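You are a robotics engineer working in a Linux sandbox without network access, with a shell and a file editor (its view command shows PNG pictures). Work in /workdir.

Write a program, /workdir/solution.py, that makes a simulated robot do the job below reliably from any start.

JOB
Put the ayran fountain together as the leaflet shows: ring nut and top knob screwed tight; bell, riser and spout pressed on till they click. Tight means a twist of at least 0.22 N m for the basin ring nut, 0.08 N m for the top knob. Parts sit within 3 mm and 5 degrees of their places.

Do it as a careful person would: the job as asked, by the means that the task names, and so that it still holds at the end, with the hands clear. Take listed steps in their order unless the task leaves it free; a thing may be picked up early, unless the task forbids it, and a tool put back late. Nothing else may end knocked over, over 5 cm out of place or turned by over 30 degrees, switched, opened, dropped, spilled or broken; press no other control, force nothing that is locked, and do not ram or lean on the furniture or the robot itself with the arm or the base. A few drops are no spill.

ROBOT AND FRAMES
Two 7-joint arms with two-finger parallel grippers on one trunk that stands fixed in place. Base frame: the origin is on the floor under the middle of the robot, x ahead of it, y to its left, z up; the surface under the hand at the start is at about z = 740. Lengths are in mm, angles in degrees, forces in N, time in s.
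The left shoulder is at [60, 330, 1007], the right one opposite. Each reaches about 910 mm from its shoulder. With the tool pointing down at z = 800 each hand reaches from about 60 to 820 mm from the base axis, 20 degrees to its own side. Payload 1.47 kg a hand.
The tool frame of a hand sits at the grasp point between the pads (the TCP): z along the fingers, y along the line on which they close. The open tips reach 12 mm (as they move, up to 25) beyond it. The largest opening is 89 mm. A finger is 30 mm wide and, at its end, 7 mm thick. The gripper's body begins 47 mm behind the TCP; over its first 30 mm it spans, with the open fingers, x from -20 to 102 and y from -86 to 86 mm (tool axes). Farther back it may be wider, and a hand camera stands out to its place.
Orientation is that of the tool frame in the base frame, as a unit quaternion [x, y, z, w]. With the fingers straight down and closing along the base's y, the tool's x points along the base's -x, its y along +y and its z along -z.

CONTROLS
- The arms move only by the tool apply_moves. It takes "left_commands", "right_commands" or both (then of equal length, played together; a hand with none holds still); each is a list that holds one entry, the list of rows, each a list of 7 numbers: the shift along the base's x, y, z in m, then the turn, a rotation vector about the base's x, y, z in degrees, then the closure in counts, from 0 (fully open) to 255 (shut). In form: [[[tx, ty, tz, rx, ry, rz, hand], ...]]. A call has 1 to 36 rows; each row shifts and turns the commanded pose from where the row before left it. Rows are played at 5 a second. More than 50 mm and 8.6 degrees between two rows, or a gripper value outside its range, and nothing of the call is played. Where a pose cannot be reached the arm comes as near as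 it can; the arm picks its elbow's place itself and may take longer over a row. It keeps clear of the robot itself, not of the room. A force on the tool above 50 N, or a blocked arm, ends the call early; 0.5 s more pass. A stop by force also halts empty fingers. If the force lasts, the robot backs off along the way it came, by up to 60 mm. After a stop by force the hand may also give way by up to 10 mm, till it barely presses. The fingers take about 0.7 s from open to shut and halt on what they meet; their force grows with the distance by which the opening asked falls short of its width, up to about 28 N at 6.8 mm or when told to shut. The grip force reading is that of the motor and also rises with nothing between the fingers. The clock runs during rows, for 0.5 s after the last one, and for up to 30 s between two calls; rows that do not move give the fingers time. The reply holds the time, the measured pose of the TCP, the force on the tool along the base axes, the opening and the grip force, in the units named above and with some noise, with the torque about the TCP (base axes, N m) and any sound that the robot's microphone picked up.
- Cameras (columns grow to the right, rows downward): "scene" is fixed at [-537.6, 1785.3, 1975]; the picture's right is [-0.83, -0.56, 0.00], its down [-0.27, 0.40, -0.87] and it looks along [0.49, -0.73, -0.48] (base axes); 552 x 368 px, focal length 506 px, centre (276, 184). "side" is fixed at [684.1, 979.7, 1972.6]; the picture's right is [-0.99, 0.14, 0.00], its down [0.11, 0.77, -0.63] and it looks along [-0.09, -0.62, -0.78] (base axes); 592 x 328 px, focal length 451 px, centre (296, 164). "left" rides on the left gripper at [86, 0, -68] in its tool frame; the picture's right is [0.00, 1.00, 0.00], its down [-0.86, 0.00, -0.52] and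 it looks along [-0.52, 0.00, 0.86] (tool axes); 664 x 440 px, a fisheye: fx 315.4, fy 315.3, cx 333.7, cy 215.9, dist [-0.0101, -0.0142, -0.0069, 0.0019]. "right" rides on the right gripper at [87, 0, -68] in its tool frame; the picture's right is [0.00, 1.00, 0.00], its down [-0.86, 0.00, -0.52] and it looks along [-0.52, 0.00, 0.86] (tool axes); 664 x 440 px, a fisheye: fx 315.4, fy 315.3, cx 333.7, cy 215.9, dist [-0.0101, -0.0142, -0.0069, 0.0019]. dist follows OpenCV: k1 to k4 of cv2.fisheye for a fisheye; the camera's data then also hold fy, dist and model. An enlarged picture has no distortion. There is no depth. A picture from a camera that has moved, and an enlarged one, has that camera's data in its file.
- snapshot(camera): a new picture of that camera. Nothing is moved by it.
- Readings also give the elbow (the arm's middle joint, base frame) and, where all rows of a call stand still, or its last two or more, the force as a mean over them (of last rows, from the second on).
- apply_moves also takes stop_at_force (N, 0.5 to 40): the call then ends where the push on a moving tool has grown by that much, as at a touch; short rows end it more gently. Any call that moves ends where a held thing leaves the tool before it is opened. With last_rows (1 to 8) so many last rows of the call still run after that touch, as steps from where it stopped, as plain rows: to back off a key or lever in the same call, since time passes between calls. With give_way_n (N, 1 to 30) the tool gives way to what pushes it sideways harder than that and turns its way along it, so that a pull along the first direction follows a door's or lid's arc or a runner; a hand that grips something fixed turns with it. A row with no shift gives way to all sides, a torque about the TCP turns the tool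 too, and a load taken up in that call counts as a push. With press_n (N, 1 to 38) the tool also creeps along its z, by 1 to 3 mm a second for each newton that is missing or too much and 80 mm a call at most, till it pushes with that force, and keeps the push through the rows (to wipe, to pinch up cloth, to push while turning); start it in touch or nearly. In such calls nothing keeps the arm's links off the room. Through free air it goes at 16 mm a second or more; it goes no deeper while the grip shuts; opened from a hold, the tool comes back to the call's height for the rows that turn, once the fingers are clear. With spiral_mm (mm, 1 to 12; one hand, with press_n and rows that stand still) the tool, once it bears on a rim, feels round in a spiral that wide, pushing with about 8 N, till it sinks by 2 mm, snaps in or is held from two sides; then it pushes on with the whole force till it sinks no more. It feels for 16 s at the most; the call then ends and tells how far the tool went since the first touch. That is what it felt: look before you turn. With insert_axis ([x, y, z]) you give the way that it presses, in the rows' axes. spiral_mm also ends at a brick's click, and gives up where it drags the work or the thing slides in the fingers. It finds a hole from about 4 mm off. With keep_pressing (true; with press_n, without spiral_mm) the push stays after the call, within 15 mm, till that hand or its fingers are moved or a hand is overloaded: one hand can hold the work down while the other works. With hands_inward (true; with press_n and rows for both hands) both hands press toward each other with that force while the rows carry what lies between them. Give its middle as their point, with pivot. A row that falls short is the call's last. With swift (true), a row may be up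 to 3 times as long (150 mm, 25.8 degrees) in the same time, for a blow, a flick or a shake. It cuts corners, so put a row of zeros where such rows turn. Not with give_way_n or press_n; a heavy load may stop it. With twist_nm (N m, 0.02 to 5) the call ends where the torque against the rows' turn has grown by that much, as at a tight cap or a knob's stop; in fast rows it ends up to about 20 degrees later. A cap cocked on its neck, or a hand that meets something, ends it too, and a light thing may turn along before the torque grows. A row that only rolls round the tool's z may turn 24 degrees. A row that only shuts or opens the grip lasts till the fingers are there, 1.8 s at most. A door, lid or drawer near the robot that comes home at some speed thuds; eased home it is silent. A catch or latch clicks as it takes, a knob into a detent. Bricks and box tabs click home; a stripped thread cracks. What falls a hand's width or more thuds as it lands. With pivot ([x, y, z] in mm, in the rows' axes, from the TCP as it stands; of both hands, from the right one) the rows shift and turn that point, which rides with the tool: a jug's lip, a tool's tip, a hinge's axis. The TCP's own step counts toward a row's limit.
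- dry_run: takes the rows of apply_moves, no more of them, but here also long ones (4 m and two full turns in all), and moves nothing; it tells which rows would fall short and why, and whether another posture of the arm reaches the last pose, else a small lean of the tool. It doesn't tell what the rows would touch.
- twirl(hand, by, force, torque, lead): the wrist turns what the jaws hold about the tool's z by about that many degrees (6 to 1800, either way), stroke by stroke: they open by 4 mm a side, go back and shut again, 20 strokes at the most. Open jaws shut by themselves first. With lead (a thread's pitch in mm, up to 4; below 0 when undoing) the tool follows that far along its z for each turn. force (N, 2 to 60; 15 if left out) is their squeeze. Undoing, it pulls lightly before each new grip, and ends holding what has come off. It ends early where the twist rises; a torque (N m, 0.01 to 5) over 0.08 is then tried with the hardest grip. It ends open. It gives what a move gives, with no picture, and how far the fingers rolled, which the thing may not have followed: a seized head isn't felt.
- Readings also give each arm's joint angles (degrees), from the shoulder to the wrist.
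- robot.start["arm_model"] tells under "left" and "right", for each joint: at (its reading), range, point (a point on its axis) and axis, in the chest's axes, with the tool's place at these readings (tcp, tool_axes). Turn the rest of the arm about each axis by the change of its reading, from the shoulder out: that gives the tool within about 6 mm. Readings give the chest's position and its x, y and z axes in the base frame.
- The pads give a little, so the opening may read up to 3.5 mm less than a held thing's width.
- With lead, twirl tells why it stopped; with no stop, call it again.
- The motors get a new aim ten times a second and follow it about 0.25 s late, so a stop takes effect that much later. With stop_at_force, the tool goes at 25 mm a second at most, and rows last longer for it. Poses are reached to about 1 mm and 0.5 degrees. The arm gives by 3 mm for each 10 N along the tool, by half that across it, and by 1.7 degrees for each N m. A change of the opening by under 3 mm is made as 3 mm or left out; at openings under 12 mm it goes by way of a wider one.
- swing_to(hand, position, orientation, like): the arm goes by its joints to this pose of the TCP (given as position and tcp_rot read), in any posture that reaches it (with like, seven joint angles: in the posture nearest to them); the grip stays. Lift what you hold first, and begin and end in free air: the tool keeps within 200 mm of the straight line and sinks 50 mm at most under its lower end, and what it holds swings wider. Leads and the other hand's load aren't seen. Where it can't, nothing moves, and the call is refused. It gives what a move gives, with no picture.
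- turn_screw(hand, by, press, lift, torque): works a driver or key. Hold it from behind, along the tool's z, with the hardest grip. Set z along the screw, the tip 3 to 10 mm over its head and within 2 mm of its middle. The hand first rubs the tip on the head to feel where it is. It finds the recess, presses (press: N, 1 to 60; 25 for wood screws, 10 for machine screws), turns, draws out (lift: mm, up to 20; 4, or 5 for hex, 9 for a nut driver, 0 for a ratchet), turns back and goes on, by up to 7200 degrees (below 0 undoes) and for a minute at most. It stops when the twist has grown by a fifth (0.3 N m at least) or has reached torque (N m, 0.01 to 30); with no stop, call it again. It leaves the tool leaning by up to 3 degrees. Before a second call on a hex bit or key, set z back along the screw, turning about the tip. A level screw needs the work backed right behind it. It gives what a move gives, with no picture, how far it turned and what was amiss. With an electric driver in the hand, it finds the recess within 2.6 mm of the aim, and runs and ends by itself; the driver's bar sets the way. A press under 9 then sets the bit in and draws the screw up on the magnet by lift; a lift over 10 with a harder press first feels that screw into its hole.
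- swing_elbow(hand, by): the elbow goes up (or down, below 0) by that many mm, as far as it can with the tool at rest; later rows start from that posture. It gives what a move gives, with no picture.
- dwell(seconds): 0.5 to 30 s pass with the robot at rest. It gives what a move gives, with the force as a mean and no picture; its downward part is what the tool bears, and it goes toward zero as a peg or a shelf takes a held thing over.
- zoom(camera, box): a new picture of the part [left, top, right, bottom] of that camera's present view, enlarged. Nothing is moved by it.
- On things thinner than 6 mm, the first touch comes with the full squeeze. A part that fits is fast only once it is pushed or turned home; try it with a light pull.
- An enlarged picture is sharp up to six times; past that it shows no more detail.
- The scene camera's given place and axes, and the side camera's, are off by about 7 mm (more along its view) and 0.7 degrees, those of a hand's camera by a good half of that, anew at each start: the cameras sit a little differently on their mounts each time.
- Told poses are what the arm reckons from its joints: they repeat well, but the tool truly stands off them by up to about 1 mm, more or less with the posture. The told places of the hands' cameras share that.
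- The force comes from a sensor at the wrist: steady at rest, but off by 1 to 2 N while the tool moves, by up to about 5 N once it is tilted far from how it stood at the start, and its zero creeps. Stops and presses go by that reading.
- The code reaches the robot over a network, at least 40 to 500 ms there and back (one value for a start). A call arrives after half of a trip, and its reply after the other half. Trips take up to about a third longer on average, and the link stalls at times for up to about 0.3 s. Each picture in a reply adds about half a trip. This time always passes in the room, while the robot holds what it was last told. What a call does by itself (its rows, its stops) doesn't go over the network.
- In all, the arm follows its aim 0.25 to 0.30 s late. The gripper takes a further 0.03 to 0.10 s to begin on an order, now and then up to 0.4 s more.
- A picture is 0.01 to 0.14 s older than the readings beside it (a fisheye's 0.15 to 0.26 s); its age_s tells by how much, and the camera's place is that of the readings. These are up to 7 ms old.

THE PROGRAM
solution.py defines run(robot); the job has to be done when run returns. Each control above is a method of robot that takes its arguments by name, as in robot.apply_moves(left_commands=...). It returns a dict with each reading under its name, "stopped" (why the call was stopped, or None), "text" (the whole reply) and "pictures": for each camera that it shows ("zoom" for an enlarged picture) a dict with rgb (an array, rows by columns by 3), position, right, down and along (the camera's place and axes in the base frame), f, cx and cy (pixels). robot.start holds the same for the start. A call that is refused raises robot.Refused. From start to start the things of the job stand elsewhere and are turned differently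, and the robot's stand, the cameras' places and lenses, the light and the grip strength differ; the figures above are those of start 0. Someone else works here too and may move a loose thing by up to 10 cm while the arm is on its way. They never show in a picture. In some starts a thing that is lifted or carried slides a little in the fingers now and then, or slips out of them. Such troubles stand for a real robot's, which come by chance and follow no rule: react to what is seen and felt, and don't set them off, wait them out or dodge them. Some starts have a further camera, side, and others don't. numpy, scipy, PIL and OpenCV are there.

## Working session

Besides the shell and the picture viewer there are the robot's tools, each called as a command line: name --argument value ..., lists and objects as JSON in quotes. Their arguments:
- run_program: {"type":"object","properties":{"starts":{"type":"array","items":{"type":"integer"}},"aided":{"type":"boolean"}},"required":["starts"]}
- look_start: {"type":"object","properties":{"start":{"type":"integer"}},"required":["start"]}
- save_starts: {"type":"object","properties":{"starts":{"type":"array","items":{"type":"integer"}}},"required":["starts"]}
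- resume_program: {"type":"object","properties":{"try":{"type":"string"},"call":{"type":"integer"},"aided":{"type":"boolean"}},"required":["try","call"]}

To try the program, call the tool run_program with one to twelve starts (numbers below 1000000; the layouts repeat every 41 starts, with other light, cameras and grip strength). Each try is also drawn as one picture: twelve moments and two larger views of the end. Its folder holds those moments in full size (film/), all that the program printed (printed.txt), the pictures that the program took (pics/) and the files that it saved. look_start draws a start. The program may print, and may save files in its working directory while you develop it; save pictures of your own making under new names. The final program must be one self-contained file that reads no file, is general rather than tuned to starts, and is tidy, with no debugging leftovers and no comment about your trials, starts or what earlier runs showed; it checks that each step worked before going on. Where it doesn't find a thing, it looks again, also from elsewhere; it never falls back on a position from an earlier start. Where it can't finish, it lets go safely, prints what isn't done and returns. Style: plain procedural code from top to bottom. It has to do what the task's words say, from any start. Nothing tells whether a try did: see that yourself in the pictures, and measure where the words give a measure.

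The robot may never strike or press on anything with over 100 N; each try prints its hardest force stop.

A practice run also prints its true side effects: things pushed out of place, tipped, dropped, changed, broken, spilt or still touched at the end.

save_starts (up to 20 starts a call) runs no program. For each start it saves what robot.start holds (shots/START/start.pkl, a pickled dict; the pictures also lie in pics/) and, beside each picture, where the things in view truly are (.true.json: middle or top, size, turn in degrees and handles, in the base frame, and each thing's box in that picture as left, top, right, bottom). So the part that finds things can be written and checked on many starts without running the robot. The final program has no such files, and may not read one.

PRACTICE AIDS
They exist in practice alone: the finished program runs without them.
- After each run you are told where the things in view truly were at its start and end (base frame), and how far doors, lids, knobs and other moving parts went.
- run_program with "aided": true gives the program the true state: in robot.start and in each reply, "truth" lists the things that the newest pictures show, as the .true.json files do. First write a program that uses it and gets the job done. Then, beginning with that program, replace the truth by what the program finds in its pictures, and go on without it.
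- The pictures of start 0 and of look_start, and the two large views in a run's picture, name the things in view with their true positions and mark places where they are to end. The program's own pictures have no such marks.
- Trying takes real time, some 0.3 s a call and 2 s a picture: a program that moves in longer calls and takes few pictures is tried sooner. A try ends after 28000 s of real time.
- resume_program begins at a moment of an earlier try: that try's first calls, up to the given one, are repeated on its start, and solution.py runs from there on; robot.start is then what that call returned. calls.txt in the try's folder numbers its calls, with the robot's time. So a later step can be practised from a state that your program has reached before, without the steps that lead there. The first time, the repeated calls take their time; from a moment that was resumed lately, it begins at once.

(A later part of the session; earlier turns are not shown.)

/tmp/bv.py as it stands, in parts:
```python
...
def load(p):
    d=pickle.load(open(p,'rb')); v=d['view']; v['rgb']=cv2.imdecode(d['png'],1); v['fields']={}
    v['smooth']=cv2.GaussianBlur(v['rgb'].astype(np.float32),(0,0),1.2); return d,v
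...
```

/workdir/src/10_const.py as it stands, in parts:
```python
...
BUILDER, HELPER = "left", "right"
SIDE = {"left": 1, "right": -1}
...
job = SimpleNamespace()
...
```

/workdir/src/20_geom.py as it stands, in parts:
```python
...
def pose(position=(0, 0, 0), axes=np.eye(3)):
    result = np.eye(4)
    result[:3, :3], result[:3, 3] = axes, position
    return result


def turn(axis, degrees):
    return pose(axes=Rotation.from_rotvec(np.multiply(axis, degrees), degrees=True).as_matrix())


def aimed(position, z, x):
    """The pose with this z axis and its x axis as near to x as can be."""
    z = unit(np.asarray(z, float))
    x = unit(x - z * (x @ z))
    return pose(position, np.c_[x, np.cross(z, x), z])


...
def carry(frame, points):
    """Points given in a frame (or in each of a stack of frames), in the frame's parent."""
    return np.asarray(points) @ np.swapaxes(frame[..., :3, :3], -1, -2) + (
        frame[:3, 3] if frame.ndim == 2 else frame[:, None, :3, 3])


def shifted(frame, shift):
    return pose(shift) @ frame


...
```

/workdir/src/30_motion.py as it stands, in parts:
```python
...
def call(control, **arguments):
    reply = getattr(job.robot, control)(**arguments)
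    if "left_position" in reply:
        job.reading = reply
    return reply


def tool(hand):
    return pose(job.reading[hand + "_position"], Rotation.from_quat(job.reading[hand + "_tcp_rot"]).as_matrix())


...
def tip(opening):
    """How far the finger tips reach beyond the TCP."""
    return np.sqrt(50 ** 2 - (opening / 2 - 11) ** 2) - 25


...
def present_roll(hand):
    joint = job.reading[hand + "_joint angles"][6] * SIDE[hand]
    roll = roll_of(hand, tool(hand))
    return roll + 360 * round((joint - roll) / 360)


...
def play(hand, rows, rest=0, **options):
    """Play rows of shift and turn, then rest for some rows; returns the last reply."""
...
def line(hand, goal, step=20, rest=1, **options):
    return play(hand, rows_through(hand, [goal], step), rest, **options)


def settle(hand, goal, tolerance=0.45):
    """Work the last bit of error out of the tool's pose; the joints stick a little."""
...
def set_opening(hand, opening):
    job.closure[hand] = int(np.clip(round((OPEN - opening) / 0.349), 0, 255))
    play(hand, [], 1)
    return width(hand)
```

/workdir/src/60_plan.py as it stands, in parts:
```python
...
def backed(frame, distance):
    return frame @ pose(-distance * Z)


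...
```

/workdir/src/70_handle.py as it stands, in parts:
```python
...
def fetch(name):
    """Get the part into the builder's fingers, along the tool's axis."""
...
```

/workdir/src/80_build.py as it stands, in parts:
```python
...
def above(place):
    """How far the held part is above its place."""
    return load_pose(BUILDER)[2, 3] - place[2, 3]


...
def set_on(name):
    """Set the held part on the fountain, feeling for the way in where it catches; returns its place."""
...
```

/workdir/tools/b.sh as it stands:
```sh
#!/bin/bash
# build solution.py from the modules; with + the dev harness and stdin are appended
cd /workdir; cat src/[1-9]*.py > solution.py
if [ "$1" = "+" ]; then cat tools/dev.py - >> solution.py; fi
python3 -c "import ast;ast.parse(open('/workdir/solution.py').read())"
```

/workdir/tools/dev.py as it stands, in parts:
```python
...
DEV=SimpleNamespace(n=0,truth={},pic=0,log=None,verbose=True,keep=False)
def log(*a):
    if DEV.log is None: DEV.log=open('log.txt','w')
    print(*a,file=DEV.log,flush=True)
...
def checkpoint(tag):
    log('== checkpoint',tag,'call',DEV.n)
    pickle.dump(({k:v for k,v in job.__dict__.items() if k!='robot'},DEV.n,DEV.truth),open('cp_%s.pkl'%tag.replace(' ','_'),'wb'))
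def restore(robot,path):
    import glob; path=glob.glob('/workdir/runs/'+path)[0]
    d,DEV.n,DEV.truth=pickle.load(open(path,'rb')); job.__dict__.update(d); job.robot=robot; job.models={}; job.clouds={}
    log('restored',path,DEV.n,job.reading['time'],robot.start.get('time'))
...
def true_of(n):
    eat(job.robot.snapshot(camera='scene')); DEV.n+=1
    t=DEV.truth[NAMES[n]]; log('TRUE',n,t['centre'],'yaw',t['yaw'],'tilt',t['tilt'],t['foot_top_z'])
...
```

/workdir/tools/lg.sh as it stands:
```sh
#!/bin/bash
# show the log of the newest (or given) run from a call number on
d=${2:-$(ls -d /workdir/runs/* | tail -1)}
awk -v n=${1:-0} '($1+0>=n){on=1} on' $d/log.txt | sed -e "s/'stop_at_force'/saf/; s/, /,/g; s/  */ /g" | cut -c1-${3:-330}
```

```bash
cd /workdir; python3 - <<'E'
import pickle
s=pickle.load(open('shots/0/start.pkl','rb'))
print(s['arm_model']['left']['range'])
E
tools/b.sh + <<'E'
def run(robot):
    restore(robot,'024_start0/cp_mount_knob_326.pkl')
    fetch('knob'); place=set_on('knob'); job.place=place
    checkpoint('on_%d'%DEV.n)
    H=BUILDER
    centre=tool(H)[:3,3].copy()
    def roll(deg,step,**o):
        n=int(abs(deg)/step)+1
        return play(H,[[0,0,0,*(tool(H)[:3,2]*deg/n)]]*n,**o)
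    for k in range(10):
        r=roll(present_roll(H)+145,23.5,rest=2,twist_nm=0.05,press_n=3)
        log('roll',present_roll(H),'above %.1f'%above(place))
        if r['stopped'] or above(place)<0.9: break
        set_opening(H,33)
        roll(present_roll(H)-145,23.5,rest=2)
        settle(H,aimed(np.r_[centre[:2],tool(H)[2,3]],-Z,tool(H)[:3,0]))
        set_opening(H,0)
    checkpoint('near_%d'%DEV.n)
    for n in ('spout','bell','knob'): true_of(n)
    set_opening(H,33)
    roll(present_roll(H)-145,23.5,rest=2)
    settle(H,aimed(np.r_[centre[:2],tool(H)[2,3]],-Z,tool(H)[:3,0]))
    set_opening(H,0)
    play(H,[],4)
    for k in range(14):
        roll(19.9,5,rest=4)
    for n in ('spout','bell','knob'): true_of(n)
E
```

```text
[[-175.0, 175.0], [-116.0, 118.0], [-175.0, 175.0], [-3.0, 181.0], [-175.0, 175.0], [-95.0, 178.0], [-175.0, 175.0]]
```

resume_program --try "024_start0" --call 326

```text
start 0: the program crashed; ended at 970 s after 51 calls; force stops 0; side effects: af finial is still touched; picture: runs/029_start0/film.png
truly, at the start (base frame, mm): fountain base middle [687.0, 117.0, 788.0], turned 91.0 degrees; basin gasket middle [430.0, -79.0, 744.0], turned -171.0 degrees; copper basin middle [588.0, 370.0, 770.0], turned -16.0 degrees; pump impeller middle [331.0, 254.0, 749.0], turned -152.0 degrees; foam dish middle [613.0, -281.0, 756.0], turned 1.0 degrees; basin ring nut middle [446.0, 58.0, 748.0], turned 100.0 degrees; pump bell middle [564.0, -170.0, 770.0], turned -60.0 degrees; riser tube middle [579.0, -55.0, 753.0], turned 21.0 degrees; twin spout middle [830.0, -232.0, 754.0], turned 92.0 degrees; top knob middle [538.0, -386.0, 751.0], turned 99.0 degrees; tube stand middle [655.0, -125.0, 751.0], turned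 -90.0 degrees
truly, at the end (base frame, mm): fountain base middle [654.0, 129.0, 788.0], turned 86.0 degrees; copper basin middle [654.0, 128.0, 829.0], turned -52.0 degrees; foam dish middle [655.0, 128.0, 899.0], turned 83.0 degrees; pump bell middle [654.0, 128.0, 832.0], turned -83.0 degrees; twin spout middle [654.0, 128.0, 943.0], turned 96.0 degrees; top knob middle [654.0, 128.0, 971.0], turned 154.0 degrees; leaflet middle [954.0, 60.0, 873.0], turned -93.0 degrees; tube stand middle [655.0, -125.0, 751.0], turned -90.0 degrees
Traceback (most recent call last):
  File "solution.py", line 1475, in run
    for n in ('spout','bell','knob'): true_of(n)
                                      ~~~~~~~^^^
  File "solution.py", line 1433, in true_of
    t=DEV.truth[NAMES[n]]; log('TRUE',n,t['centre'],'yaw',t['yaw'],'tilt',t['tilt'],t['foot_top_z'])
      ~~~~~~~~~^^^^^^^^^^
KeyError: 'twin spout'
```

```bash
cd /workdir; tools/lg.sh 376 "" 330 | sed 's/ E \[[^]]*\]//'
```

```text
376 t970 apply l {'twist_nm': 0.05,'press_n': 3} 9 [654.5,127.9,984.8] F [-0.9,-0.5,0.1] T [0.04,-0.05,0.01] w 22.5 g 27.4 J [16,33,5,69,-2,79,-109] | stopped in row 7 (left hand): the torque grew by the amount asked
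roll -110.77541639064903 above 5.2
== checkpoint near_376 call 376
```

```bash
cd /workdir; ls runs/029_start0/cp*; tail -3 runs/029_start0/calls.txt; tools/b.sh + <<'E'
def run(robot):
    restore(robot,'029_start0/cp_on_*.pkl'); place=job.place
    H=BUILDER
    centre=tool(H)[:3,3].copy()
    def roll(deg,step,**o):
        n=int(abs(deg)/step)+1
        return play(H,[[0,0,0,*(tool(H)[:3,2]*deg/n)]]*n,**o)
    for k in range(10):
        r=roll(present_roll(H)+145,23.5,rest=2,press_n=3)
        log('roll',present_roll(H),'above %.1f'%above(place))
        true_of('knob'); true_of('spout')
        if r['stopped'] or above(place)<0.7 or k==6: break
        set_opening(H,33)
        roll(present_roll(H)-145,23.5,rest=2)
        settle(H,aimed(np.r_[centre[:2],tool(H)[2,3]],-Z,tool(H)[:3,0]))
        set_opening(H,0)
    checkpoint('near_%d'%DEV.n)
    for j in range(2):
        set_opening(H,33)
        roll(present_roll(H)-145,23.5,rest=2)
        settle(H,aimed(np.r_[centre[:2],tool(H)[2,3]],-Z,tool(H)[:3,0]))
        set_opening(H,0)
        play(H,[],4)
        for k in range(7):
            roll(39.9,8,rest=4)
        for n in ('spout','bell','knob'): true_of(n)
E
```

```text
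runs/029_start0/cp_near_376.pkl
runs/029_start0/cp_on_375.pkl
375 967.6 s apply_moves
376 969.8 s apply_moves
377 970.1 s snapshot
```

resume_program --try "029_start0" --call 375 --aided true

```text
start 0: the program ran to its end; ended at 1056 s after 47 calls; force stops 0; side effects: af finial is still touched; picture: runs/030_start0/film.png
truly, at the start (base frame, mm): fountain base middle [687.0, 117.0, 788.0], turned 91.0 degrees; basin gasket middle [430.0, -79.0, 744.0], turned -171.0 degrees; copper basin middle [588.0, 370.0, 770.0], turned -16.0 degrees; pump impeller middle [331.0, 254.0, 749.0], turned -152.0 degrees; foam dish middle [613.0, -281.0, 756.0], turned 1.0 degrees; basin ring nut middle [446.0, 58.0, 748.0], turned 100.0 degrees; pump bell middle [564.0, -170.0, 770.0], turned -60.0 degrees; riser tube middle [579.0, -55.0, 753.0], turned 21.0 degrees; twin spout middle [830.0, -232.0, 754.0], turned 92.0 degrees; top knob middle [538.0, -386.0, 751.0], turned 99.0 degrees; tube stand middle [655.0, -125.0, 751.0], turned -90.0 degrees
truly, at the end (base frame, mm): fountain base middle [654.0, 129.0, 788.0], turned 86.0 degrees; copper basin middle [654.0, 128.0, 829.0], turned -52.0 degrees; foam dish middle [655.0, 130.0, 899.0], turned -167.0 degrees; pump bell middle [654.0, 130.0, 833.0], turned 34.0 degrees; twin spout middle [655.0, 129.0, 944.0], turned -150.0 degrees; leaflet middle [954.0, 60.0, 873.0], turned -93.0 degrees; tube stand middle [655.0, -125.0, 751.0], turned -90.0 degrees
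```

```bash
cd /workdir; tools/lg.sh 376 "" 330 | sed 's/ E \[[^]]*\]//'
```

```text
376 t970 apply l {'press_n': 3} 9 [654.7,128.3,985.4] F [-2.6,0.7,2.1] T [0.14,-0.02,-0.01] w 22.5 g 27.5 J [12,34,10,68,-6,80,-142] | 
roll -144.7717249527432 above 5.7
TRUE knob [655.0,128.0,972.0] yaw 120.0 tilt 0 [958.0,986.0]
TRUE spout [655.0,129.0,944.0] yaw 97.0 tilt 0 [926.0,962.0]
379 t972 apply l 1 [655.2,127.7,984.3] F [-0.2,-0.4,0.0] T [0.07,-0.06,0.01] w 33.6 g 0.1 J [12,34,10,68,-5,80,-142] | 
380 t976 apply l 15 [655.4,128.6,984.7] F [-0.3,0.1,-0.1] T [0.0,-0.09,0.01] w 33.6 g 0.0 J [40,37,-35,68,21,82,134] | 
381 t978 apply l 3 [655.3,128.5,984.5] F [-0.4,0.2,0.0] T [-0.02,-0.09,0.01] w 33.6 g 0.0 J [41,37,-35,68,20,81,134] | 
382 t979 apply l 1 [655.1,128.2,984.5] F [-1.4,-0.5,-0.1] T [0.03,-0.12,0.01] w 22.9 g 27.4 J [41,37,-35,68,20,81,135] | 
383 t983 apply l {'press_n': 3} 15 [655.4,128.9,982.9] F [-1.3,0.3,2.9] T [0.0,-0.09,0.01] w 22.9 g 28.6 J [8,33,16,70,-9,78,-141] | heard: pop
roll -145.09836722797473 above 3.3
TRUE knob [655.0,129.0,970.0] yaw -172.0 tilt 1 [956.0,985.0]
TRUE spout [655.0,129.0,943.0] yaw 90.0 tilt 0 [925.0,962.0]
386 t985 apply l 1 [655.5,128.2,980.9] F [-0.6,-0.1,0.0] T [0.03,-0.12,0.0] w 32.8 g 0.1 J [8,34,16,70,-9,78,-140] | 
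387 t989 apply l 15 [655.0,127.7,980.5] F [-0.3,-0.1,-0.3] T [0.03,-0.08,0.0] w 32.8 g 0.1 J [39,36,-31,70,17,79,136] | 
388 t990 apply l 3 [655.3,129.1,980.7] F [-0.3,0.0,-0.4] T [0.01,-0.07,0.01] w 32.8 g 0.1 J [39,36,-31,70,17,79,136] | 
389 t992 apply l 3 [655.3,128.6,980.6] F [-0.2,0.0,-0.5] T [0.01,-0.07,0.01] w 32.8 g 0.1 J [38,36,-31,70,18,79,136] | 
390 t993 apply l 1 [655.1,128.6,980.6] F [-0.8,-0.3,-0.3] T [0.02,-0.11,0.01] w 22.9 g 27.8 J [38,36,-31,70,18,79,136] | 
391 t997 apply l {'press_n': 3} 15 [654.6,128.7,979.4] F [-0.7,0.0,2.0] T [0.03,-0.1,-0.02] w 22.9 g 28.1 J [6,34,19,70,-10,78,-139] | 
roll -144.96538905433908 above -0.2
TRUE knob [654.0,128.0,970.0] yaw -99.0 tilt 0 [956.0,984.0]
TRUE spout [654.0,128.0,943.0] yaw 70.0 tilt 0 [925.0,961.0]
== checkpoint near_393 call 393
394 t999 apply l 1 [654.7,128.5,979.7] F [-0.3,-0.4,2.3] T [0.04,-0.09,-0.01] w 32.8 g 0.1 J [6,34,19,70,-10,78,-139] | 
395 t1003 apply l 15 [655.2,128.4,980.4] F [0.1,-1.0,3.7] T [0.03,-0.09,-0.02] w 33.2 g 0.6 J [35,34,-26,70,15,78,138] | 
396 t1005 apply l 1 [655.4,128.8,979.4] F [0.0,-0.5,2.3] T [0.02,-0.13,0.0] w 22.5 g 27.6 J [35,35,-26,70,15,79,138] | 
397 t1006 apply l 4 [655.5,128.8,979.4] F [0.0,-0.6,2.2] T [0.04,-0.12,0.0] w 22.5 g 27.8 J [35,35,-26,70,15,79,138] | 
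398 t1009 apply l 9 [655.0,129.0,979.4] F [-0.3,0.2,2.7] T [0.02,-0.1,0.04] w 22.5 g 27.7 J [33,34,-21,70,12,78,99] | 
399 t1012 apply l 9 [655.3,129.1,979.2] F [-1.4,0.3,2.7] T [0.17,-0.13,0.02] w 22.5 g 28.1 J [28,34,-14,69,8,79,61] | 
400 t1014 apply l 9 [654.9,129.2,979.0] F [-0.8,1.3,2.8] T [0.23,-0.07,0.03] w 22.5 g 27.6 J [24,33,-8,70,5,78,23] | 
401 t1017 apply l 9 [655.4,129.3,979.1] F [-0.7,1.1,2.6] T [0.17,-0.23,0.03] w 22.5 g 27.8 J [19,33,-1,69,1,79,-15] | 
402 t1020 apply l 9 [655.7,128.6,979.0] F [0.6,0.1,2.0] T [0.02,-0.33,-0.02] w 22.5 g 27.2 J [15,33,6,69,-3,78,-53] | 
403 t1022 apply l 9 [655.5,128.8,979.0] F [-0.3,0.1,2.6] T [0.08,-0.15,0.04] w 22.5 g 27.6 J [10,34,13,69,-7,79,-90] | 
404 t1025 apply l 9 [655.2,129.5,979.0] F [-0.6,1.0,2.6] T [0.19,-0.25,0.04] w 22.5 g 28.2 J [6,35,19,68,-11,80,-128] | 
TRUE spout [655.0,129.0,943.0] yaw 71.0 tilt 0 [925.0,961.0]
TRUE bell [654.0,129.0,832.0] yaw -104.0 tilt 0 [802.0,863.0]
TRUE knob [655.0,129.0,969.0] yaw 165.0 tilt 0 [955.0,983.0]
408 t1028 apply l 1 [654.7,128.8,978.0] F [-0.3,-0.2,0.1] T [0.02,-0.09,0.01] w 33.6 g 0.0 J [6,34,19,69,-11,79,-128] | 
409 t1031 apply l 14 [655.2,128.3,978.0] F [-0.8,-0.2,-0.1] T [0.04,-0.16,0.0] w 33.6 g 0.0 J [36,36,-27,68,16,80,137] | 
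410 t1033 apply l 3 [655.0,128.6,978.2] F [-0.8,0.3,0.3] T [-0.02,-0.15,0.01] w 33.6 g 0.1 J [37,35,-28,70,16,79,137] | 
411 t1034 apply l 1 [655.0,128.6,978.2] F [-0.7,0.2,0.0] T [-0.02,-0.12,0.01] w 22.9 g 28.0 J [37,35,-28,70,16,79,137] | 
412 t1036 apply l 4 [655.0,128.6,978.2] F [-0.7,0.3,-0.2] T [-0.04,-0.12,0.01] w 22.9 g 27.8 J [37,35,-28,70,16,79,137] | 
413 t1039 apply l 9 [655.2,128.8,977.8] F [-0.9,-0.4,0.1] T [0.06,-0.14,0.0] w 22.9 g 27.9 J [32,34,-21,70,12,78,99] | 
414 t1042 apply l 9 [655.5,128.3,977.8] F [-0.3,-0.1,-0.2] T [0.05,-0.07,0.0] w 22.9 g 28.1 J [28,33,-14,70,7,78,62] | 
415 t1044 apply l 9 [654.8,128.5,977.9] F [-0.2,0.2,-0.1] T [0.01,-0.12,0.01] w 22.9 g 28.3 J [24,33,-7,70,4,77,24] | 
416 t1047 apply l 9 [655.1,128.5,977.9] F [-0.8,0.0,-0.5] T [0.0,-0.16,0.01] w 22.9 g 28.0 J [19,32,0,70,0,77,-14] | 
417 t1050 apply l 9 [655.3,128.8,977.8] F [-0.9,-0.2,-0.2] T [-0.02,-0.19,0.01] w 22.9 g 28.0 J [14,33,6,70,-4,77,-52] | 
418 t1052 apply l 9 [655.1,128.6,977.9] F [-0.2,0.0,-0.2] T [-0.01,-0.11,0.01] w 22.9 g 28.3 J [10,33,13,70,-8,78,-90] | 
419 t1055 apply l 9 [655.2,128.8,977.9] F [-0.7,-0.8,-0.1] T [-0.12,-0.1,-0.01] w 22.9 g 28.1 J [7,34,17,70,-10,78,-128] | 
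TRUE spout [655.0,129.0,944.0] yaw -150.0 tilt 1 [925.0,962.0]
TRUE bell [654.0,130.0,833.0] yaw 34.0 tilt 0 [802.0,863.0]
TRUE knob [655.0,129.0,969.0] yaw -88.0 tilt 1 [955.0,984.0]
```

```bash
cd /workdir; tools/b.sh + <<'E'
def run(robot):
    restore(robot,'024_start0/cp_mount_knob_326.pkl')
    H=BUILDER
    sp=job.at['spout']@turn(Z,12)
    true_of('spout')
    g=aimed(carry(sp,Z*(12.2+tip(28))),-Z,tool(H)[:3,0])
    g=pose(g[:3,3])@turn(Z,12)@pose(axes=g[:3,:3])
    line(H,backed(g,30),rest=2); settle(H,backed(g,30))
    line(H,g,step=5,rest=2,stop_at_force=5); settle(H,g)
    set_opening(H,0); play(H,[],4)
    log('pull')
    for k in range(2): play(H,[[0,0,0.0008,0,0,0]],4)
    play(H,[[0,0,-0.0016,0,0,0]],4)
    log('twist')
    for k in range(14):
        r=play(H,[[0,0,0,0,0,-1.5]],4)
        if 'pop' in r['text'] or abs(r['left_ft_torque'][2])>0.3: break
    true_of('spout'); true_of('bell')
    set_opening(H,40); play(H,[],3); set_opening(H,0); play(H,[],3)
    log('pull')
    for k in range(2): play(H,[[0,0,0.0008,0,0,0]],4)
    play(H,[[0,0,-0.0016,0,0,0]],4)
    log('side')
    for k in range(10):
        r=play(H,[[0,0.0005,0,0,0,0]],4)
        if 'pop' in r['text']: break
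    true_of('spout'); true_of('bell')
    set_opening(H,40); play(H,[[0,-0.0005*(k+1),0,0,0,0]],3); set_opening(H,0); play(H,[],3)
    log('pull')
    for k in range(12):
        r=play(H,[[0,0,0.0008,0,0,0]],4)
        if 'pop' in r['text']: break
    true_of('spout'); true_of('bell')
E
```

```text
(no output)
```

resume_program --try "024_start0" --call 326 --aided true

```text
start 0: the program ran to its end; ended at 971 s after 66 calls; force stops 0; side effects: af spout is still touched; picture: runs/031_start0/film.png
truly, at the start (base frame, mm): fountain base middle [687.0, 117.0, 788.0], turned 91.0 degrees; basin gasket middle [430.0, -79.0, 744.0], turned -171.0 degrees; copper basin middle [588.0, 370.0, 770.0], turned -16.0 degrees; pump impeller middle [331.0, 254.0, 749.0], turned -152.0 degrees; foam dish middle [613.0, -281.0, 756.0], turned 1.0 degrees; basin ring nut middle [446.0, 58.0, 748.0], turned 100.0 degrees; pump bell middle [564.0, -170.0, 770.0], turned -60.0 degrees; riser tube middle [579.0, -55.0, 753.0], turned 21.0 degrees; twin spout middle [830.0, -232.0, 754.0], turned 92.0 degrees; top knob middle [538.0, -386.0, 751.0], turned 99.0 degrees; tube stand middle [655.0, -125.0, 751.0], turned -90.0 degrees
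truly, at the end (base frame, mm): fountain base middle [654.0, 129.0, 788.0], turned 86.0 degrees; copper basin middle [654.0, 128.0, 829.0], turned -52.0 degrees; foam dish middle [656.0, 128.0, 910.0], turned 64.0 degrees; pump bell middle [655.0, 129.0, 843.0], turned -83.0 degrees; riser tube middle [655.0, 129.0, 904.0], turned -121.0 degrees; twin spout middle [655.0, 129.0, 954.0], turned 77.0 degrees; top knob middle [538.0, -386.0, 751.0], turned 99.0 degrees; leaflet middle [954.0, 60.0, 873.0], turned -93.0 degrees; tube stand middle [655.0, -125.0, 751.0], turned -90.0 degrees
```

```bash
cd /workdir; tools/lg.sh 326 "" 330 | sed 's/ E \[[^]]*\]//; s/ J \[[^]]*\]//'
```

```text
328 t866 apply l 4 [654.8,128.1,993.1] F [-0.7,-0.2,0.2] T [0.03,-0.12,0.01] w 44.7 g 0.1 | 
329 t867 apply l 3 [654.7,128.2,993.0] F [-0.7,-0.2,0.1] T [0.04,-0.12,0.01] w 44.7 g 0.1 | 
330 t869 apply l 3 [654.9,129.6,992.9] F [-0.4,-0.2,0.4] T [0.05,-0.08,0.02] w 44.7 g 0.2 | 
331 t870 apply l 3 [654.1,129.3,993.1] F [-0.2,0.3,0.1] T [-0.02,-0.06,0.01] w 44.7 g 0.1 | 
332 t872 apply l 3 [655.6,129.1,993.0] F [-0.2,-0.1,-0.6] T [0.02,-0.05,0.01] w 44.7 g 0.1 | 
333 t873 apply l 3 [654.6,128.3,993.2] F [-0.3,-0.1,-0.2] T [0.03,-0.08,0.01] w 44.7 g 0.1 | 
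334 t876 apply l {saf: 5} 9 [654.4,129.2,963.5] F [0.0,-0.1,-0.5] T [0.04,-0.03,0.01] w 44.7 g 0.0 | 
335 t877 apply l 3 [654.7,129.5,962.5] F [-0.3,-0.2,-0.2] T [0.04,-0.07,0.02] w 44.7 g 0.1 | 
336 t879 apply l 3 [655.1,128.6,963.7] F [-0.6,-0.1,0.0] T [0.03,-0.12,0.01] w 44.7 g 0.0 | 
337 t880 apply l 3 [653.9,129.1,962.8] F [-0.3,-0.4,-0.2] T [0.07,-0.07,0.01] w 44.7 g 0.1 | 
338 t882 apply l 3 [655.0,129.4,963.5] F [-0.4,0.2,-0.3] T [-0.01,-0.09,0.01] w 44.7 g 0.0 | 
339 t883 apply l 3 [655.1,129.3,962.2] F [-0.1,0.0,-0.3] T [0.01,-0.04,0.01] w 44.7 g 0.1 | 
340 t884 apply l 1 [654.3,128.6,962.5] F [0.1,-0.7,0.1] T [0.05,-0.1,0.01] w 27.9 g 27.9 | 
341 t886 apply l 4 [654.3,128.6,962.5] F [0.0,-0.7,-0.3] T [0.05,-0.08,0.01] w 27.9 g 28.1 | 
pull
342 t888 apply l 5 [654.3,128.6,962.5] F [0.0,-0.7,-0.2] T [0.04,-0.08,0.01] w 27.9 g 27.6 | 
343 t890 apply l 5 [654.4,128.5,962.5] F [-0.2,-0.4,-3.2] T [0.02,-0.08,0.01] w 27.9 g 27.7 | 
344 t892 apply l 5 [654.5,128.5,962.5] F [-0.6,-0.6,-0.3] T [0.08,-0.03,0.01] w 27.9 g 28.2 | 
twist
345 t894 apply l 5 [654.4,128.5,962.5] F [-0.3,-0.8,-0.1] T [0.11,-0.06,0.05] w 27.9 g 27.7 | 
346 t895 apply l 5 [654.4,128.5,962.5] F [0.0,-0.2,-0.2] T [0.05,-0.03,0.05] w 27.9 g 28.0 | 
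347 t897 apply l 5 [654.4,128.5,962.5] F [-0.4,0.1,-0.4] T [0.01,-0.09,0.05] w 27.9 g 27.6 | 
348 t899 apply l 5 [654.4,128.5,962.5] F [-0.6,0.1,0.1] T [0.02,-0.11,0.04] w 27.9 g 27.8 | 
349 t901 apply l 5 [654.4,128.5,962.5] F [-0.3,-0.2,-0.5] T [0.04,-0.06,0.05] w 27.9 g 28.0 | 
350 t903 apply l 5 [654.4,128.5,962.5] F [-0.4,-0.1,-0.3] T [0.03,-0.09,0.04] w 27.9 g 27.5 | 
351 t905 apply l 5 [654.4,128.5,962.5] F [-0.6,-0.2,-0.4] T [0.03,-0.12,0.04] w 27.9 g 28.0 | 
352 t906 apply l 5 [654.4,128.5,962.5] F [-0.2,-0.3,-0.3] T [0.06,-0.05,0.05] w 27.9 g 28.2 | 
353 t908 apply l 5 [654.4,128.5,962.4] F [-0.4,-0.1,-0.4] T [0.02,-0.08,0.05] w 27.9 g 28.5 | 
354 t910 apply l 5 [654.4,128.5,962.4] F [-0.5,-0.2,-0.2] T [0.04,-0.08,0.04] w 27.9 g 28.6 | 
355 t912 apply l 5 [654.4,128.5,962.4] F [-0.5,-0.3,-0.1] T [0.05,-0.09,0.04] w 27.9 g 27.3 | 
356 t914 apply l 5 [654.4,128.5,962.4] F [-0.2,-0.4,-0.4] T [0.08,-0.05,0.05] w 27.9 g 28.0 | 
357 t916 apply l 5 [654.4,128.5,962.4] F [-0.5,-0.3,-0.2] T [0.08,-0.1,0.05] w 27.9 g 28.1 | 
358 t918 apply l 5 [654.4,128.5,962.4] F [-0.6,-0.2,-0.2] T [0.06,-0.11,0.04] w 27.9 g 27.6 | 
TRUE spout [654.0,129.0,944.0] yaw 77.0 tilt 0 [926.0,962.0]
TRUE bell [654.0,129.0,833.0] yaw -84.0 tilt 0 [802.0,863.0]
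361 t920 apply l 1 [654.4,128.4,962.5] F [-0.2,0.1,-0.1] T [0.0,-0.06,0.01] w 40.3 g 0.0 | 
362 t921 apply l 3 [654.4,128.5,962.4] F [0.0,-0.1,-0.1] T [0.03,-0.03,0.01] w 40.3 g 0.0 | 
363 t923 apply l 1 [654.4,128.5,962.5] F [-0.5,-0.3,-0.2] T [0.05,-0.08,0.01] w 27.9 g 28.2 | 
364 t924 apply l 3 [654.4,128.5,962.5] F [-0.5,-0.2,-0.1] T [0.04,-0.09,0.01] w 27.9 g 28.0 | 
pull
365 t927 apply l 5 [654.4,128.4,962.5] F [0.0,-0.1,-2.3] T [0.02,-0.07,0.01] w 27.9 g 27.6 | 
366 t928 apply l 5 [654.4,128.4,962.5] F [-0.4,-0.2,-5.8] T [0.04,-0.06,0.0] w 27.9 g 27.8 | 
367 t930 apply l 5 [654.5,128.4,962.5] F [-1.0,-0.2,-0.2] T [0.05,-0.03,0.01] w 27.9 g 28.1 | 
side
368 t932 apply l 5 [654.5,128.5,962.5] F [-0.8,-0.2,-0.2] T [0.04,-0.08,0.01] w 27.9 g 28.2 | 
369 t934 apply l 5 [654.5,128.8,962.5] F [-1.1,-2.3,-0.3] T [-0.07,-0.07,0.02] w 27.9 g 28.0 | 
370 t936 apply l 5 [654.5,128.8,962.5] F [-1.1,-2.5,-0.2] T [-0.04,-0.06,0.02] w 27.9 g 27.8 | 
371 t938 apply l 5 [654.5,128.8,962.5] F [-1.3,-2.8,-0.4] T [-0.04,-0.11,0.03] w 27.9 g 27.9 | 
372 t940 apply l 5 [655.1,131.6,963.6] F [-0.6,-0.2,-1.1] T [0.03,-0.13,0.01] w 27.9 g 28.1 | heard: pop
TRUE spout [655.0,131.0,945.0] yaw 77.0 tilt 1 [926.0,964.0]
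TRUE bell [654.0,129.0,834.0] yaw -83.0 tilt 1 [803.0,865.0]
375 t942 apply l 1 [654.6,131.3,962.4] F [-0.3,0.1,-0.5] T [0.0,-0.08,0.0] w 40.3 g 0.1 | 
376 t944 apply l 4 [655.0,128.7,962.9] F [-0.5,0.0,-0.5] T [0.01,-0.11,0.01] w 40.3 g 0.0 | 
377 t946 apply l 1 [655.0,128.7,963.0] F [-0.7,-0.2,-0.5] T [0.05,-0.13,0.01] w 27.9 g 27.8 | 
378 t947 apply l 3 [655.0,128.7,963.0] F [-0.7,0.1,-0.5] T [0.0,-0.13,0.01] w 27.9 g 27.8 | 
pull
379 t950 apply l 5 [654.7,128.8,963.6] F [-0.8,-0.2,-0.9] T [0.03,-0.16,0.01] w 27.9 g 28.2 | 
380 t951 apply l 5 [654.7,128.7,963.8] F [-0.8,-0.1,-1.1] T [0.03,-0.15,0.01] w 27.9 g 27.6 | 
381 t953 apply l 5 [654.9,128.6,964.8] F [-0.6,0.0,-3.3] T [0.01,-0.12,0.01] w 27.9 g 28.0 | 
382 t955 apply l 5 [655.1,128.7,965.8] F [-0.7,-0.1,-3.2] T [0.03,-0.12,0.01] w 27.9 g 27.7 | 
383 t957 apply l 5 [655.2,128.8,966.9] F [-0.6,-0.2,-3.2] T [0.04,-0.12,0.01] w 27.9 g 27.9 | 
384 t959 apply l 5 [655.0,128.6,968.0] F [-0.2,-0.1,-3.3] T [0.02,-0.06,0.01] w 27.9 g 27.9 | 
385 t961 apply l 5 [655.0,128.6,968.0] F [-0.5,-0.3,-3.2] T [0.06,-0.1,0.01] w 27.9 g 27.9 | 
386 t962 apply l 5 [655.3,129.1,968.8] F [-0.3,0.0,-3.3] T [0.01,-0.08,0.01] w 27.9 g 28.1 | 
387 t964 apply l 5 [655.3,128.8,969.8] F [-0.2,0.0,-3.4] T [0.02,-0.05,0.01] w 27.9 g 27.8 | 
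388 t966 apply l 5 [655.1,128.8,970.7] F [-0.5,-0.3,-3.5] T [0.06,-0.09,0.0] w 27.9 g 27.8 | 
389 t968 apply l 5 [655.1,128.7,970.7] F [-0.4,-0.1,-3.6] T [0.03,-0.1,0.0] w 27.9 g 27.9 | 
390 t970 apply l 5 [655.2,128.8,971.8] F [-0.5,0.0,-3.4] T [0.03,-0.1,0.0] w 27.9 g 28.0 | 
TRUE spout [655.0,129.0,954.0] yaw 77.0 tilt 0 [936.0,972.0]
TRUE bell [655.0,129.0,843.0] yaw -83.0 tilt 0 [813.0,874.0]
```

```bash
cd /workdir
tools/b.sh + <<'E'
def run(robot):
    restore(robot,'024_start0/cp_mount_knob_326.pkl')
    H=BUILDER
    sp=job.at['spout']@turn(Z,12)
    g=aimed(carry(sp,Z*(12.2+tip(28))),-Z,tool(H)[:3,0])
    g=pose(g[:3,3])@turn(Z,12)@pose(axes=g[:3,:3])
    line(H,backed(g,30),rest=2)
    line(H,g,step=5,rest=2,stop_at_force=5); settle(H,g)
    set_opening(H,0); play(H,[],4)
    D=[0,0,-1]
    for f in (10,20,30):
        log('press',f)
        play(H,[],8,press_n=f,give_way_n=1.5,insert_axis=D)
        for k in range(2): r=play(H,[[0,0,0,0,0,-1.5]]*2,4,press_n=f,insert_axis=D)
    true_of('spout'); true_of('bell')
    log('side with 20')
    for k in range(12):
        r=play(H,[[0,0.0006,0,0,0,0]],4,press_n=20,insert_axis=D)
        if 'pop' in r['text'] or abs(r['left_wrist_force'][1])>14: break
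    true_of('spout'); true_of('bell')
    log('back')
    play(H,[[0,-0.0006*(k+1),0,0,0,0]],4,press_n=20,insert_axis=D)
    for f in (18,24,30):
        r=play(H,[],8,press_n=f,give_way_n=1.5,insert_axis=D)
        if 'snap' in r['text']: break
    set_opening(H,40); play(H,[],3); settle(H,g); set_opening(H,0); play(H,[],3)
    log('side x without')
    for k in range(12):
        r=play(H,[[0.0003,0,0,0,0,0]],4)
        if 'pop' in r['text']: break
    play(H,[[-0.0003*(k+1),0,0,0,0,0]],4)
    for f in (18,24,30):
        r=play(H,[],8,press_n=f,give_way_n=1.5,insert_axis=D)
        if 'snap' in r['text']: break
    true_of('spout'); true_of('bell')
E
```

```text
(no output)
```

resume_program --try "024_start0" --call 326 --aided true

```text
start 0: the program ran to its end; ended at 969 s after 61 calls; force stops 0; side effects: af spout is still touched; picture: runs/032_start0/film.png
truly, at the start (base frame, mm): fountain base middle [687.0, 117.0, 788.0], turned 91.0 degrees; basin gasket middle [430.0, -79.0, 744.0], turned -171.0 degrees; copper basin middle [588.0, 370.0, 770.0], turned -16.0 degrees; pump impeller middle [331.0, 254.0, 749.0], turned -152.0 degrees; foam dish middle [613.0, -281.0, 756.0], turned 1.0 degrees; basin ring nut middle [446.0, 58.0, 748.0], turned 100.0 degrees; pump bell middle [564.0, -170.0, 770.0], turned -60.0 degrees; riser tube middle [579.0, -55.0, 753.0], turned 21.0 degrees; twin spout middle [830.0, -232.0, 754.0], turned 92.0 degrees; top knob middle [538.0, -386.0, 751.0], turned 99.0 degrees; tube stand middle [655.0, -125.0, 751.0], turned -90.0 degrees
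truly, at the end (base frame, mm): fountain base middle [654.0, 129.0, 788.0], turned 86.0 degrees; copper basin middle [654.0, 128.0, 829.0], turned -52.0 degrees; foam dish middle [656.0, 128.0, 899.0], turned 67.0 degrees; pump bell middle [655.0, 129.0, 832.0], turned -84.0 degrees; riser tube middle [655.0, 129.0, 893.0], turned -118.0 degrees; twin spout middle [655.0, 129.0, 943.0], turned 80.0 degrees; top knob middle [538.0, -386.0, 751.0], turned 99.0 degrees; leaflet middle [954.0, 60.0, 873.0], turned -93.0 degrees; tube stand middle [655.0, -125.0, 751.0], turned -90.0 degrees
```

```bash
cd /workdir; tools/lg.sh 333 "" 330 | sed "s/ E \[[^]]*\]//; s/ J \[[^]]*\]//; s/,'insert_axis': \[0,0,-1\]//"
```

```text
333 t876 apply l 3 [654.3,129.2,963.2] F [-0.4,-0.5,-0.1] T [0.08,-0.09,0.01] w 44.7 g 0.0 | 
334 t877 apply l 1 [654.7,128.1,963.5] F [-2.0,-0.7,-0.3] T [0.03,-0.12,0.0] w 27.9 g 28.4 | 
335 t879 apply l 4 [654.7,128.1,963.5] F [-2.3,-0.8,-0.3] T [0.01,-0.15,-0.01] w 27.9 g 28.3 | 
press 10
336 t881 apply l {'press_n': 10,'give_way_n': 1.5} 8 [654.5,128.3,963.5] F [-0.8,-1.3,10.2] T [0.05,-0.12,0.01] w 27.9 g 27.9 | 
337 t883 apply l {'press_n': 10} 6 [654.6,128.2,963.5] F [-1.3,-0.7,9.9] T [0.11,-0.09,0.05] w 27.9 g 28.1 | 
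338 t885 apply l {'press_n': 10} 6 [654.7,128.1,963.5] F [-1.7,-0.1,9.7] T [0.02,-0.14,0.05] w 27.9 g 27.9 | 
press 20
339 t888 apply l {'press_n': 20,'give_way_n': 1.5} 8 [654.3,128.3,962.8] F [-1.3,-1.1,20.1] T [0.12,0.04,0.03] w 27.9 g 27.9 | 
340 t890 apply l {'press_n': 20} 6 [654.3,128.1,962.8] F [-1.2,-1.0,19.6] T [-0.01,0.01,0.05] w 27.9 g 28.4 | 
341 t892 apply l {'press_n': 20} 6 [654.1,128.2,962.7] F [-1.8,-0.5,19.8] T [0.09,0.1,0.04] w 27.9 g 28.1 | 
press 30
342 t894 apply l {'press_n': 30,'give_way_n': 1.5} 8 [654.3,128.1,962.7] F [-1.6,-0.6,29.5] T [0.06,-0.08,0.03] w 27.9 g 28.4 | 
343 t896 apply l {'press_n': 30} 6 [654.3,128.0,962.6] F [-1.8,-0.7,30.7] T [0.08,0.01,0.05] w 27.9 g 27.7 | 
344 t898 apply l {'press_n': 30} 6 [654.2,128.0,962.6] F [-1.5,-0.5,29.2] T [0.05,-0.06,0.05] w 27.9 g 28.1 | 
TRUE spout [654.0,129.0,943.0] yaw 80.0 tilt 0 [925.0,961.0]
TRUE bell [654.0,129.0,832.0] yaw -84.0 tilt 0 [802.0,863.0]
side with 20
347 t901 apply l {'press_n': 20} 5 [654.2,128.1,962.6] F [0.8,-1.6,20.3] T [0.02,-0.18,0.04] w 27.9 g 28.1 | 
348 t903 apply l {'press_n': 20} 5 [654.0,128.2,962.6] F [1.5,-2.5,19.7] T [0.0,-0.28,0.04] w 27.9 g 28.1 | 
349 t905 apply l {'press_n': 20} 5 [654.0,128.2,962.6] F [1.4,-2.4,20.9] T [0.0,-0.26,0.04] w 27.9 g 27.8 | 
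350 t906 apply l {'press_n': 20} 5 [654.0,128.3,962.6] F [1.4,-3.6,20.8] T [-0.02,-0.25,0.04] w 27.9 g 28.4 | 
351 t908 apply l {'press_n': 20} 5 [654.0,128.3,962.6] F [2.1,-3.6,19.5] T [-0.05,-0.25,0.04] w 27.9 g 28.2 | 
352 t910 apply l {'press_n': 20} 5 [653.8,128.4,962.6] F [4.1,-5.1,18.8] T [-0.03,-0.31,0.05] w 27.9 g 27.7 | 
353 t912 apply l {'press_n': 20} 5 [654.0,128.4,962.6] F [1.9,-5.2,19.5] T [-0.06,-0.27,0.04] w 27.9 g 28.3 | 
354 t914 apply l {'press_n': 20} 5 [653.5,129.4,962.8] F [1.2,-4.6,19.8] T [-0.13,-0.2,0.0] w 27.9 g 28.0 | heard: pop
TRUE spout [653.0,129.0,943.0] yaw 80.0 tilt 0 [925.0,962.0]
TRUE bell [654.0,129.0,833.0] yaw -84.0 tilt 1 [802.0,863.0]
back
357 t917 apply l {'press_n': 20} 5 [653.4,128.1,962.5] F [0.0,-1.6,20.3] T [0.1,-0.18,-0.03] w 27.9 g 27.5 | 
358 t919 apply l {'press_n': 18,'give_way_n': 1.5} 8 [653.5,127.9,962.5] F [0.2,-0.7,18.0] T [0.11,-0.19,-0.03] w 27.9 g 27.9 | 
359 t922 apply l {'press_n': 24,'give_way_n': 1.5} 8 [653.5,128.1,962.5] F [-0.6,-0.9,23.3] T [0.08,-0.05,-0.01] w 27.9 g 27.6 | 
360 t924 apply l {'press_n': 30,'give_way_n': 1.5} 8 [653.6,127.8,962.4] F [-2.1,-0.2,30.7] T [0.08,-0.07,0.01] w 27.9 g 27.7 | 
361 t926 apply l 1 [654.2,128.0,961.3] F [-0.3,-0.2,-0.7] T [0.04,-0.07,0.01] w 39.9 g 0.0 | 
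362 t927 apply l 3 [654.2,128.0,961.4] F [-0.5,-0.2,-0.5] T [0.05,-0.1,0.0] w 39.9 g 0.1 | 
363 t928 apply l 3 [649.9,128.6,938.5] F [-0.5,-0.5,-0.2] T [0.08,-0.11,0.0] w 39.9 g 0.1 | 
364 t930 apply l 3 [653.0,129.4,955.7] F [-0.6,-0.1,-0.2] T [0.04,-0.11,0.01] w 39.9 g 0.1 | 
365 t931 apply l 3 [654.6,128.9,961.4] F [-0.4,-0.3,-0.3] T [0.06,-0.09,0.0] w 39.9 g 0.1 | 
366 t933 apply l 3 [654.2,128.9,962.3] F [-0.2,0.0,-0.5] T [0.01,-0.07,0.01] w 39.9 g 0.0 | 
367 t934 apply l 3 [654.3,129.1,963.1] F [-0.2,0.1,0.0] T [-0.01,-0.07,0.01] w 39.9 g 0.2 | 
368 t936 apply l 1 [654.2,129.1,963.1] F [-0.9,0.3,-0.1] T [-0.04,-0.1,0.01] w 27.5 g 28.0 | 
369 t937 apply l 3 [654.2,129.1,963.1] F [-1.1,0.0,-0.1] T [0.0,-0.12,0.01] w 27.5 g 28.3 | 
side x without
370 t939 apply l 5 [655.1,128.8,963.3] F [-1.2,0.0,-0.6] T [0.05,-0.05,0.02] w 27.5 g 28.0 | 
371 t941 apply l 5 [655.1,128.8,963.3] F [-1.2,-0.1,-0.4] T [0.06,-0.05,0.02] w 27.5 g 27.8 | 
372 t943 apply l 5 [655.2,128.8,963.3] F [-1.2,0.0,-0.2] T [0.03,-0.07,0.01] w 27.5 g 27.1 | 
373 t944 apply l 5 [655.6,129.2,963.3] F [-1.7,-0.7,-0.3] T [0.01,-0.02,0.0] w 27.5 g 27.1 | 
374 t946 apply l 5 [655.5,129.3,963.4] F [-1.6,-0.7,-0.3] T [0.0,-0.04,0.0] w 27.5 g 27.9 | 
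375 t948 apply l 5 [656.7,129.2,963.5] F [-1.4,-0.2,-0.2] T [0.06,0.01,0.01] w 27.5 g 27.7 | 
376 t950 apply l 5 [656.7,129.1,963.5] F [-1.5,-0.3,0.0] T [0.09,0.0,0.0] w 27.5 g 27.7 | 
377 t952 apply l 5 [656.7,129.1,963.5] F [-1.4,-0.3,-0.1] T [0.08,0.0,0.01] w 27.5 g 28.2 | 
378 t954 apply l 5 [656.7,129.1,963.5] F [-1.6,-0.3,-0.3] T [0.08,-0.01,0.0] w 27.5 g 27.8 | 
379 t956 apply l 5 [657.4,129.1,963.5] F [-2.7,0.0,0.4] T [0.08,0.1,0.0] w 27.5 g 27.9 | 
380 t957 apply l 5 [657.4,129.1,963.5] F [-2.5,0.1,0.3] T [0.05,0.13,0.0] w 27.5 g 27.6 | 
381 t959 apply l 5 [657.4,129.1,963.5] F [-2.5,0.1,0.3] T [0.04,0.11,0.01] w 27.5 g 27.8 | 
382 t961 apply l 5 [655.0,129.4,963.1] F [0.4,-0.6,-0.2] T [0.02,-0.24,0.01] w 27.5 g 27.5 | 
383 t964 apply l {'press_n': 18,'give_way_n': 1.5} 8 [655.4,129.3,962.9] F [-1.0,0.2,17.2] T [0.03,-0.1,-0.01] w 27.5 g 27.1 | 
384 t966 apply l {'press_n': 24,'give_way_n': 1.5} 8 [655.0,129.3,962.8] F [-0.3,-0.1,23.4] T [0.04,-0.06,-0.01] w 27.5 g 27.8 | 
385 t968 apply l {'press_n': 30,'give_way_n': 1.5} 8 [655.2,129.4,962.5] F [-2.9,0.1,31.0] T [0.08,0.02,-0.03] w 27.5 g 28.0 | 
TRUE spout [655.0,129.0,943.0] yaw 80.0 tilt 0 [925.0,961.0]
TRUE bell [655.0,129.0,832.0] yaw -84.0 tilt 0 [802.0,863.0]
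```

```bash
cd /workdir
python3 - <<'E'
import json,numpy as np
out=[]
for s in range(41):
    d=json.load(open('/workdir/shots/%d/pics/000_scene.true.json'%s))
    for t in d['things']:
        if t['name']=='fountain base':
            c=np.array(t['centre'][:2]); out.append((s,*c.round().astype(int),int(np.hypot(*(c-(60,330)))),int(np.hypot(*(c-(60,-330))))))
print([tuple(int(v) for v in o) for o in sorted(out,key=lambda o:o[4])])
E
tools/b.sh + <<'E'
def spin(H,deg,dz=0):
    J=list(job.reading[H+'_joint angles']); J[6]-=SIDE[H]*deg
    g=shifted(tool(H)@turn(Z,deg),dz*Z)
    r=call('swing_to',hand=H,position=[float(x) for x in g[:3,3]],orientation=[float(x) for x in Rotation.from_matrix(g[:3,:3]).as_quat()],like=[float(x) for x in J])
    log('   J',r[H+'_joint angles'],'tilt',(tool(H)[:2,2]*57.3).round(2))
    return r
def run(robot):
    restore(robot,'029_start0/cp_on_*.pkl'); place=job.place
    H=BUILDER
    log('   J',job.reading[H+'_joint angles'])
    for k in range(2): spin(H,70)
    true_of('knob'); true_of('spout')
    for k in range(4):
        set_opening(H,33)
        spin(H,job.reading[H+'_joint angles'][6]-150,-0.8)
        set_opening(H,0)
        for j in range(4 if k<2 else 1): spin(H,75 if k<2 else 300)
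        true_of('knob'); true_of('spout')
    checkpoint('mid_%d'%DEV.n)
E
```

```text
[(8, 364, -18, 462, 435), (5, 470, -50, 559, 496), (26, 464, 20, 509, 534), (11, 484, 69, 497, 582), (27, 530, 32, 556, 593), (13, 605, -50, 664, 612), (34, 557, 91, 551, 651), (37, 548, 105, 537, 653), (39, 602, 46, 611, 659), (24, 410, 234, 362, 663), (32, 622, 24, 639, 664), (3, 607, 49, 614, 665), (22, 581, 85, 575, 666), (17, 586, 87, 579, 671), (9, 635, 24, 651, 675), (36, 433, 234, 385, 676), (28, 676, -38, 717, 681), (33, 619, 64, 619, 683), (30, 714, -128, 798, 684), (25, 551, 152, 522, 688), (4, 642, 42, 649, 690), (31, 681, -25, 715, 691), (15, 612, 90, 601, 693), (35, 707, -27, 738, 714), (12, 659, 79, 649, 725), (2, 696, 45, 696, 738), (38, 697, 49, 696, 741), (23, 700, 61, 694, 749), (1, 641, 148, 608, 752), (7, 680, 99, 661, 753), (10, 678, 101, 659, 753), (29, 688, 87, 673, 753), (40, 737, 1, 752, 753), (19, 638, 158, 603, 756), (21, 685, 102, 665, 759), (18, 665, 136, 635, 763), (0, 687, 117, 662, 770), (16, 723, 83, 707, 781), (14, 669, 170, 629, 787), (6, 747, 136, 713, 830), (20, 712, 194, 666, 836)]
```

resume_program --try "029_start0" --call 375 --aided true

```text
start 0: the program ran to its end; ended at 1052 s after 34 calls; force stops 0; side effects: af finial is still touched; picture: runs/033_start0/film.png
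truly, at the start (base frame, mm): fountain base middle [687.0, 117.0, 788.0], turned 91.0 degrees; basin gasket middle [430.0, -79.0, 744.0], turned -171.0 degrees; copper basin middle [588.0, 370.0, 770.0], turned -16.0 degrees; pump impeller middle [331.0, 254.0, 749.0], turned -152.0 degrees; foam dish middle [613.0, -281.0, 756.0], turned 1.0 degrees; basin ring nut middle [446.0, 58.0, 748.0], turned 100.0 degrees; pump bell middle [564.0, -170.0, 770.0], turned -60.0 degrees; riser tube middle [579.0, -55.0, 753.0], turned 21.0 degrees; twin spout middle [830.0, -232.0, 754.0], turned 92.0 degrees; top knob middle [538.0, -386.0, 751.0], turned 99.0 degrees; tube stand middle [655.0, -125.0, 751.0], turned -90.0 degrees
truly, at the end (base frame, mm): fountain base middle [654.0, 129.0, 788.0], turned 86.0 degrees; copper basin middle [654.0, 128.0, 829.0], turned -52.0 degrees; foam dish middle [655.0, 129.0, 899.0], turned 69.0 degrees; pump bell middle [655.0, 130.0, 832.0], turned -97.0 degrees; twin spout middle [655.0, 129.0, 943.0], turned 82.0 degrees; top knob middle [655.0, 129.0, 968.0], turned 1.0 degrees; leaflet middle [954.0, 60.0, 873.0], turned -93.0 degrees; tube stand middle [655.0, -125.0, 751.0], turned -90.0 degrees
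```

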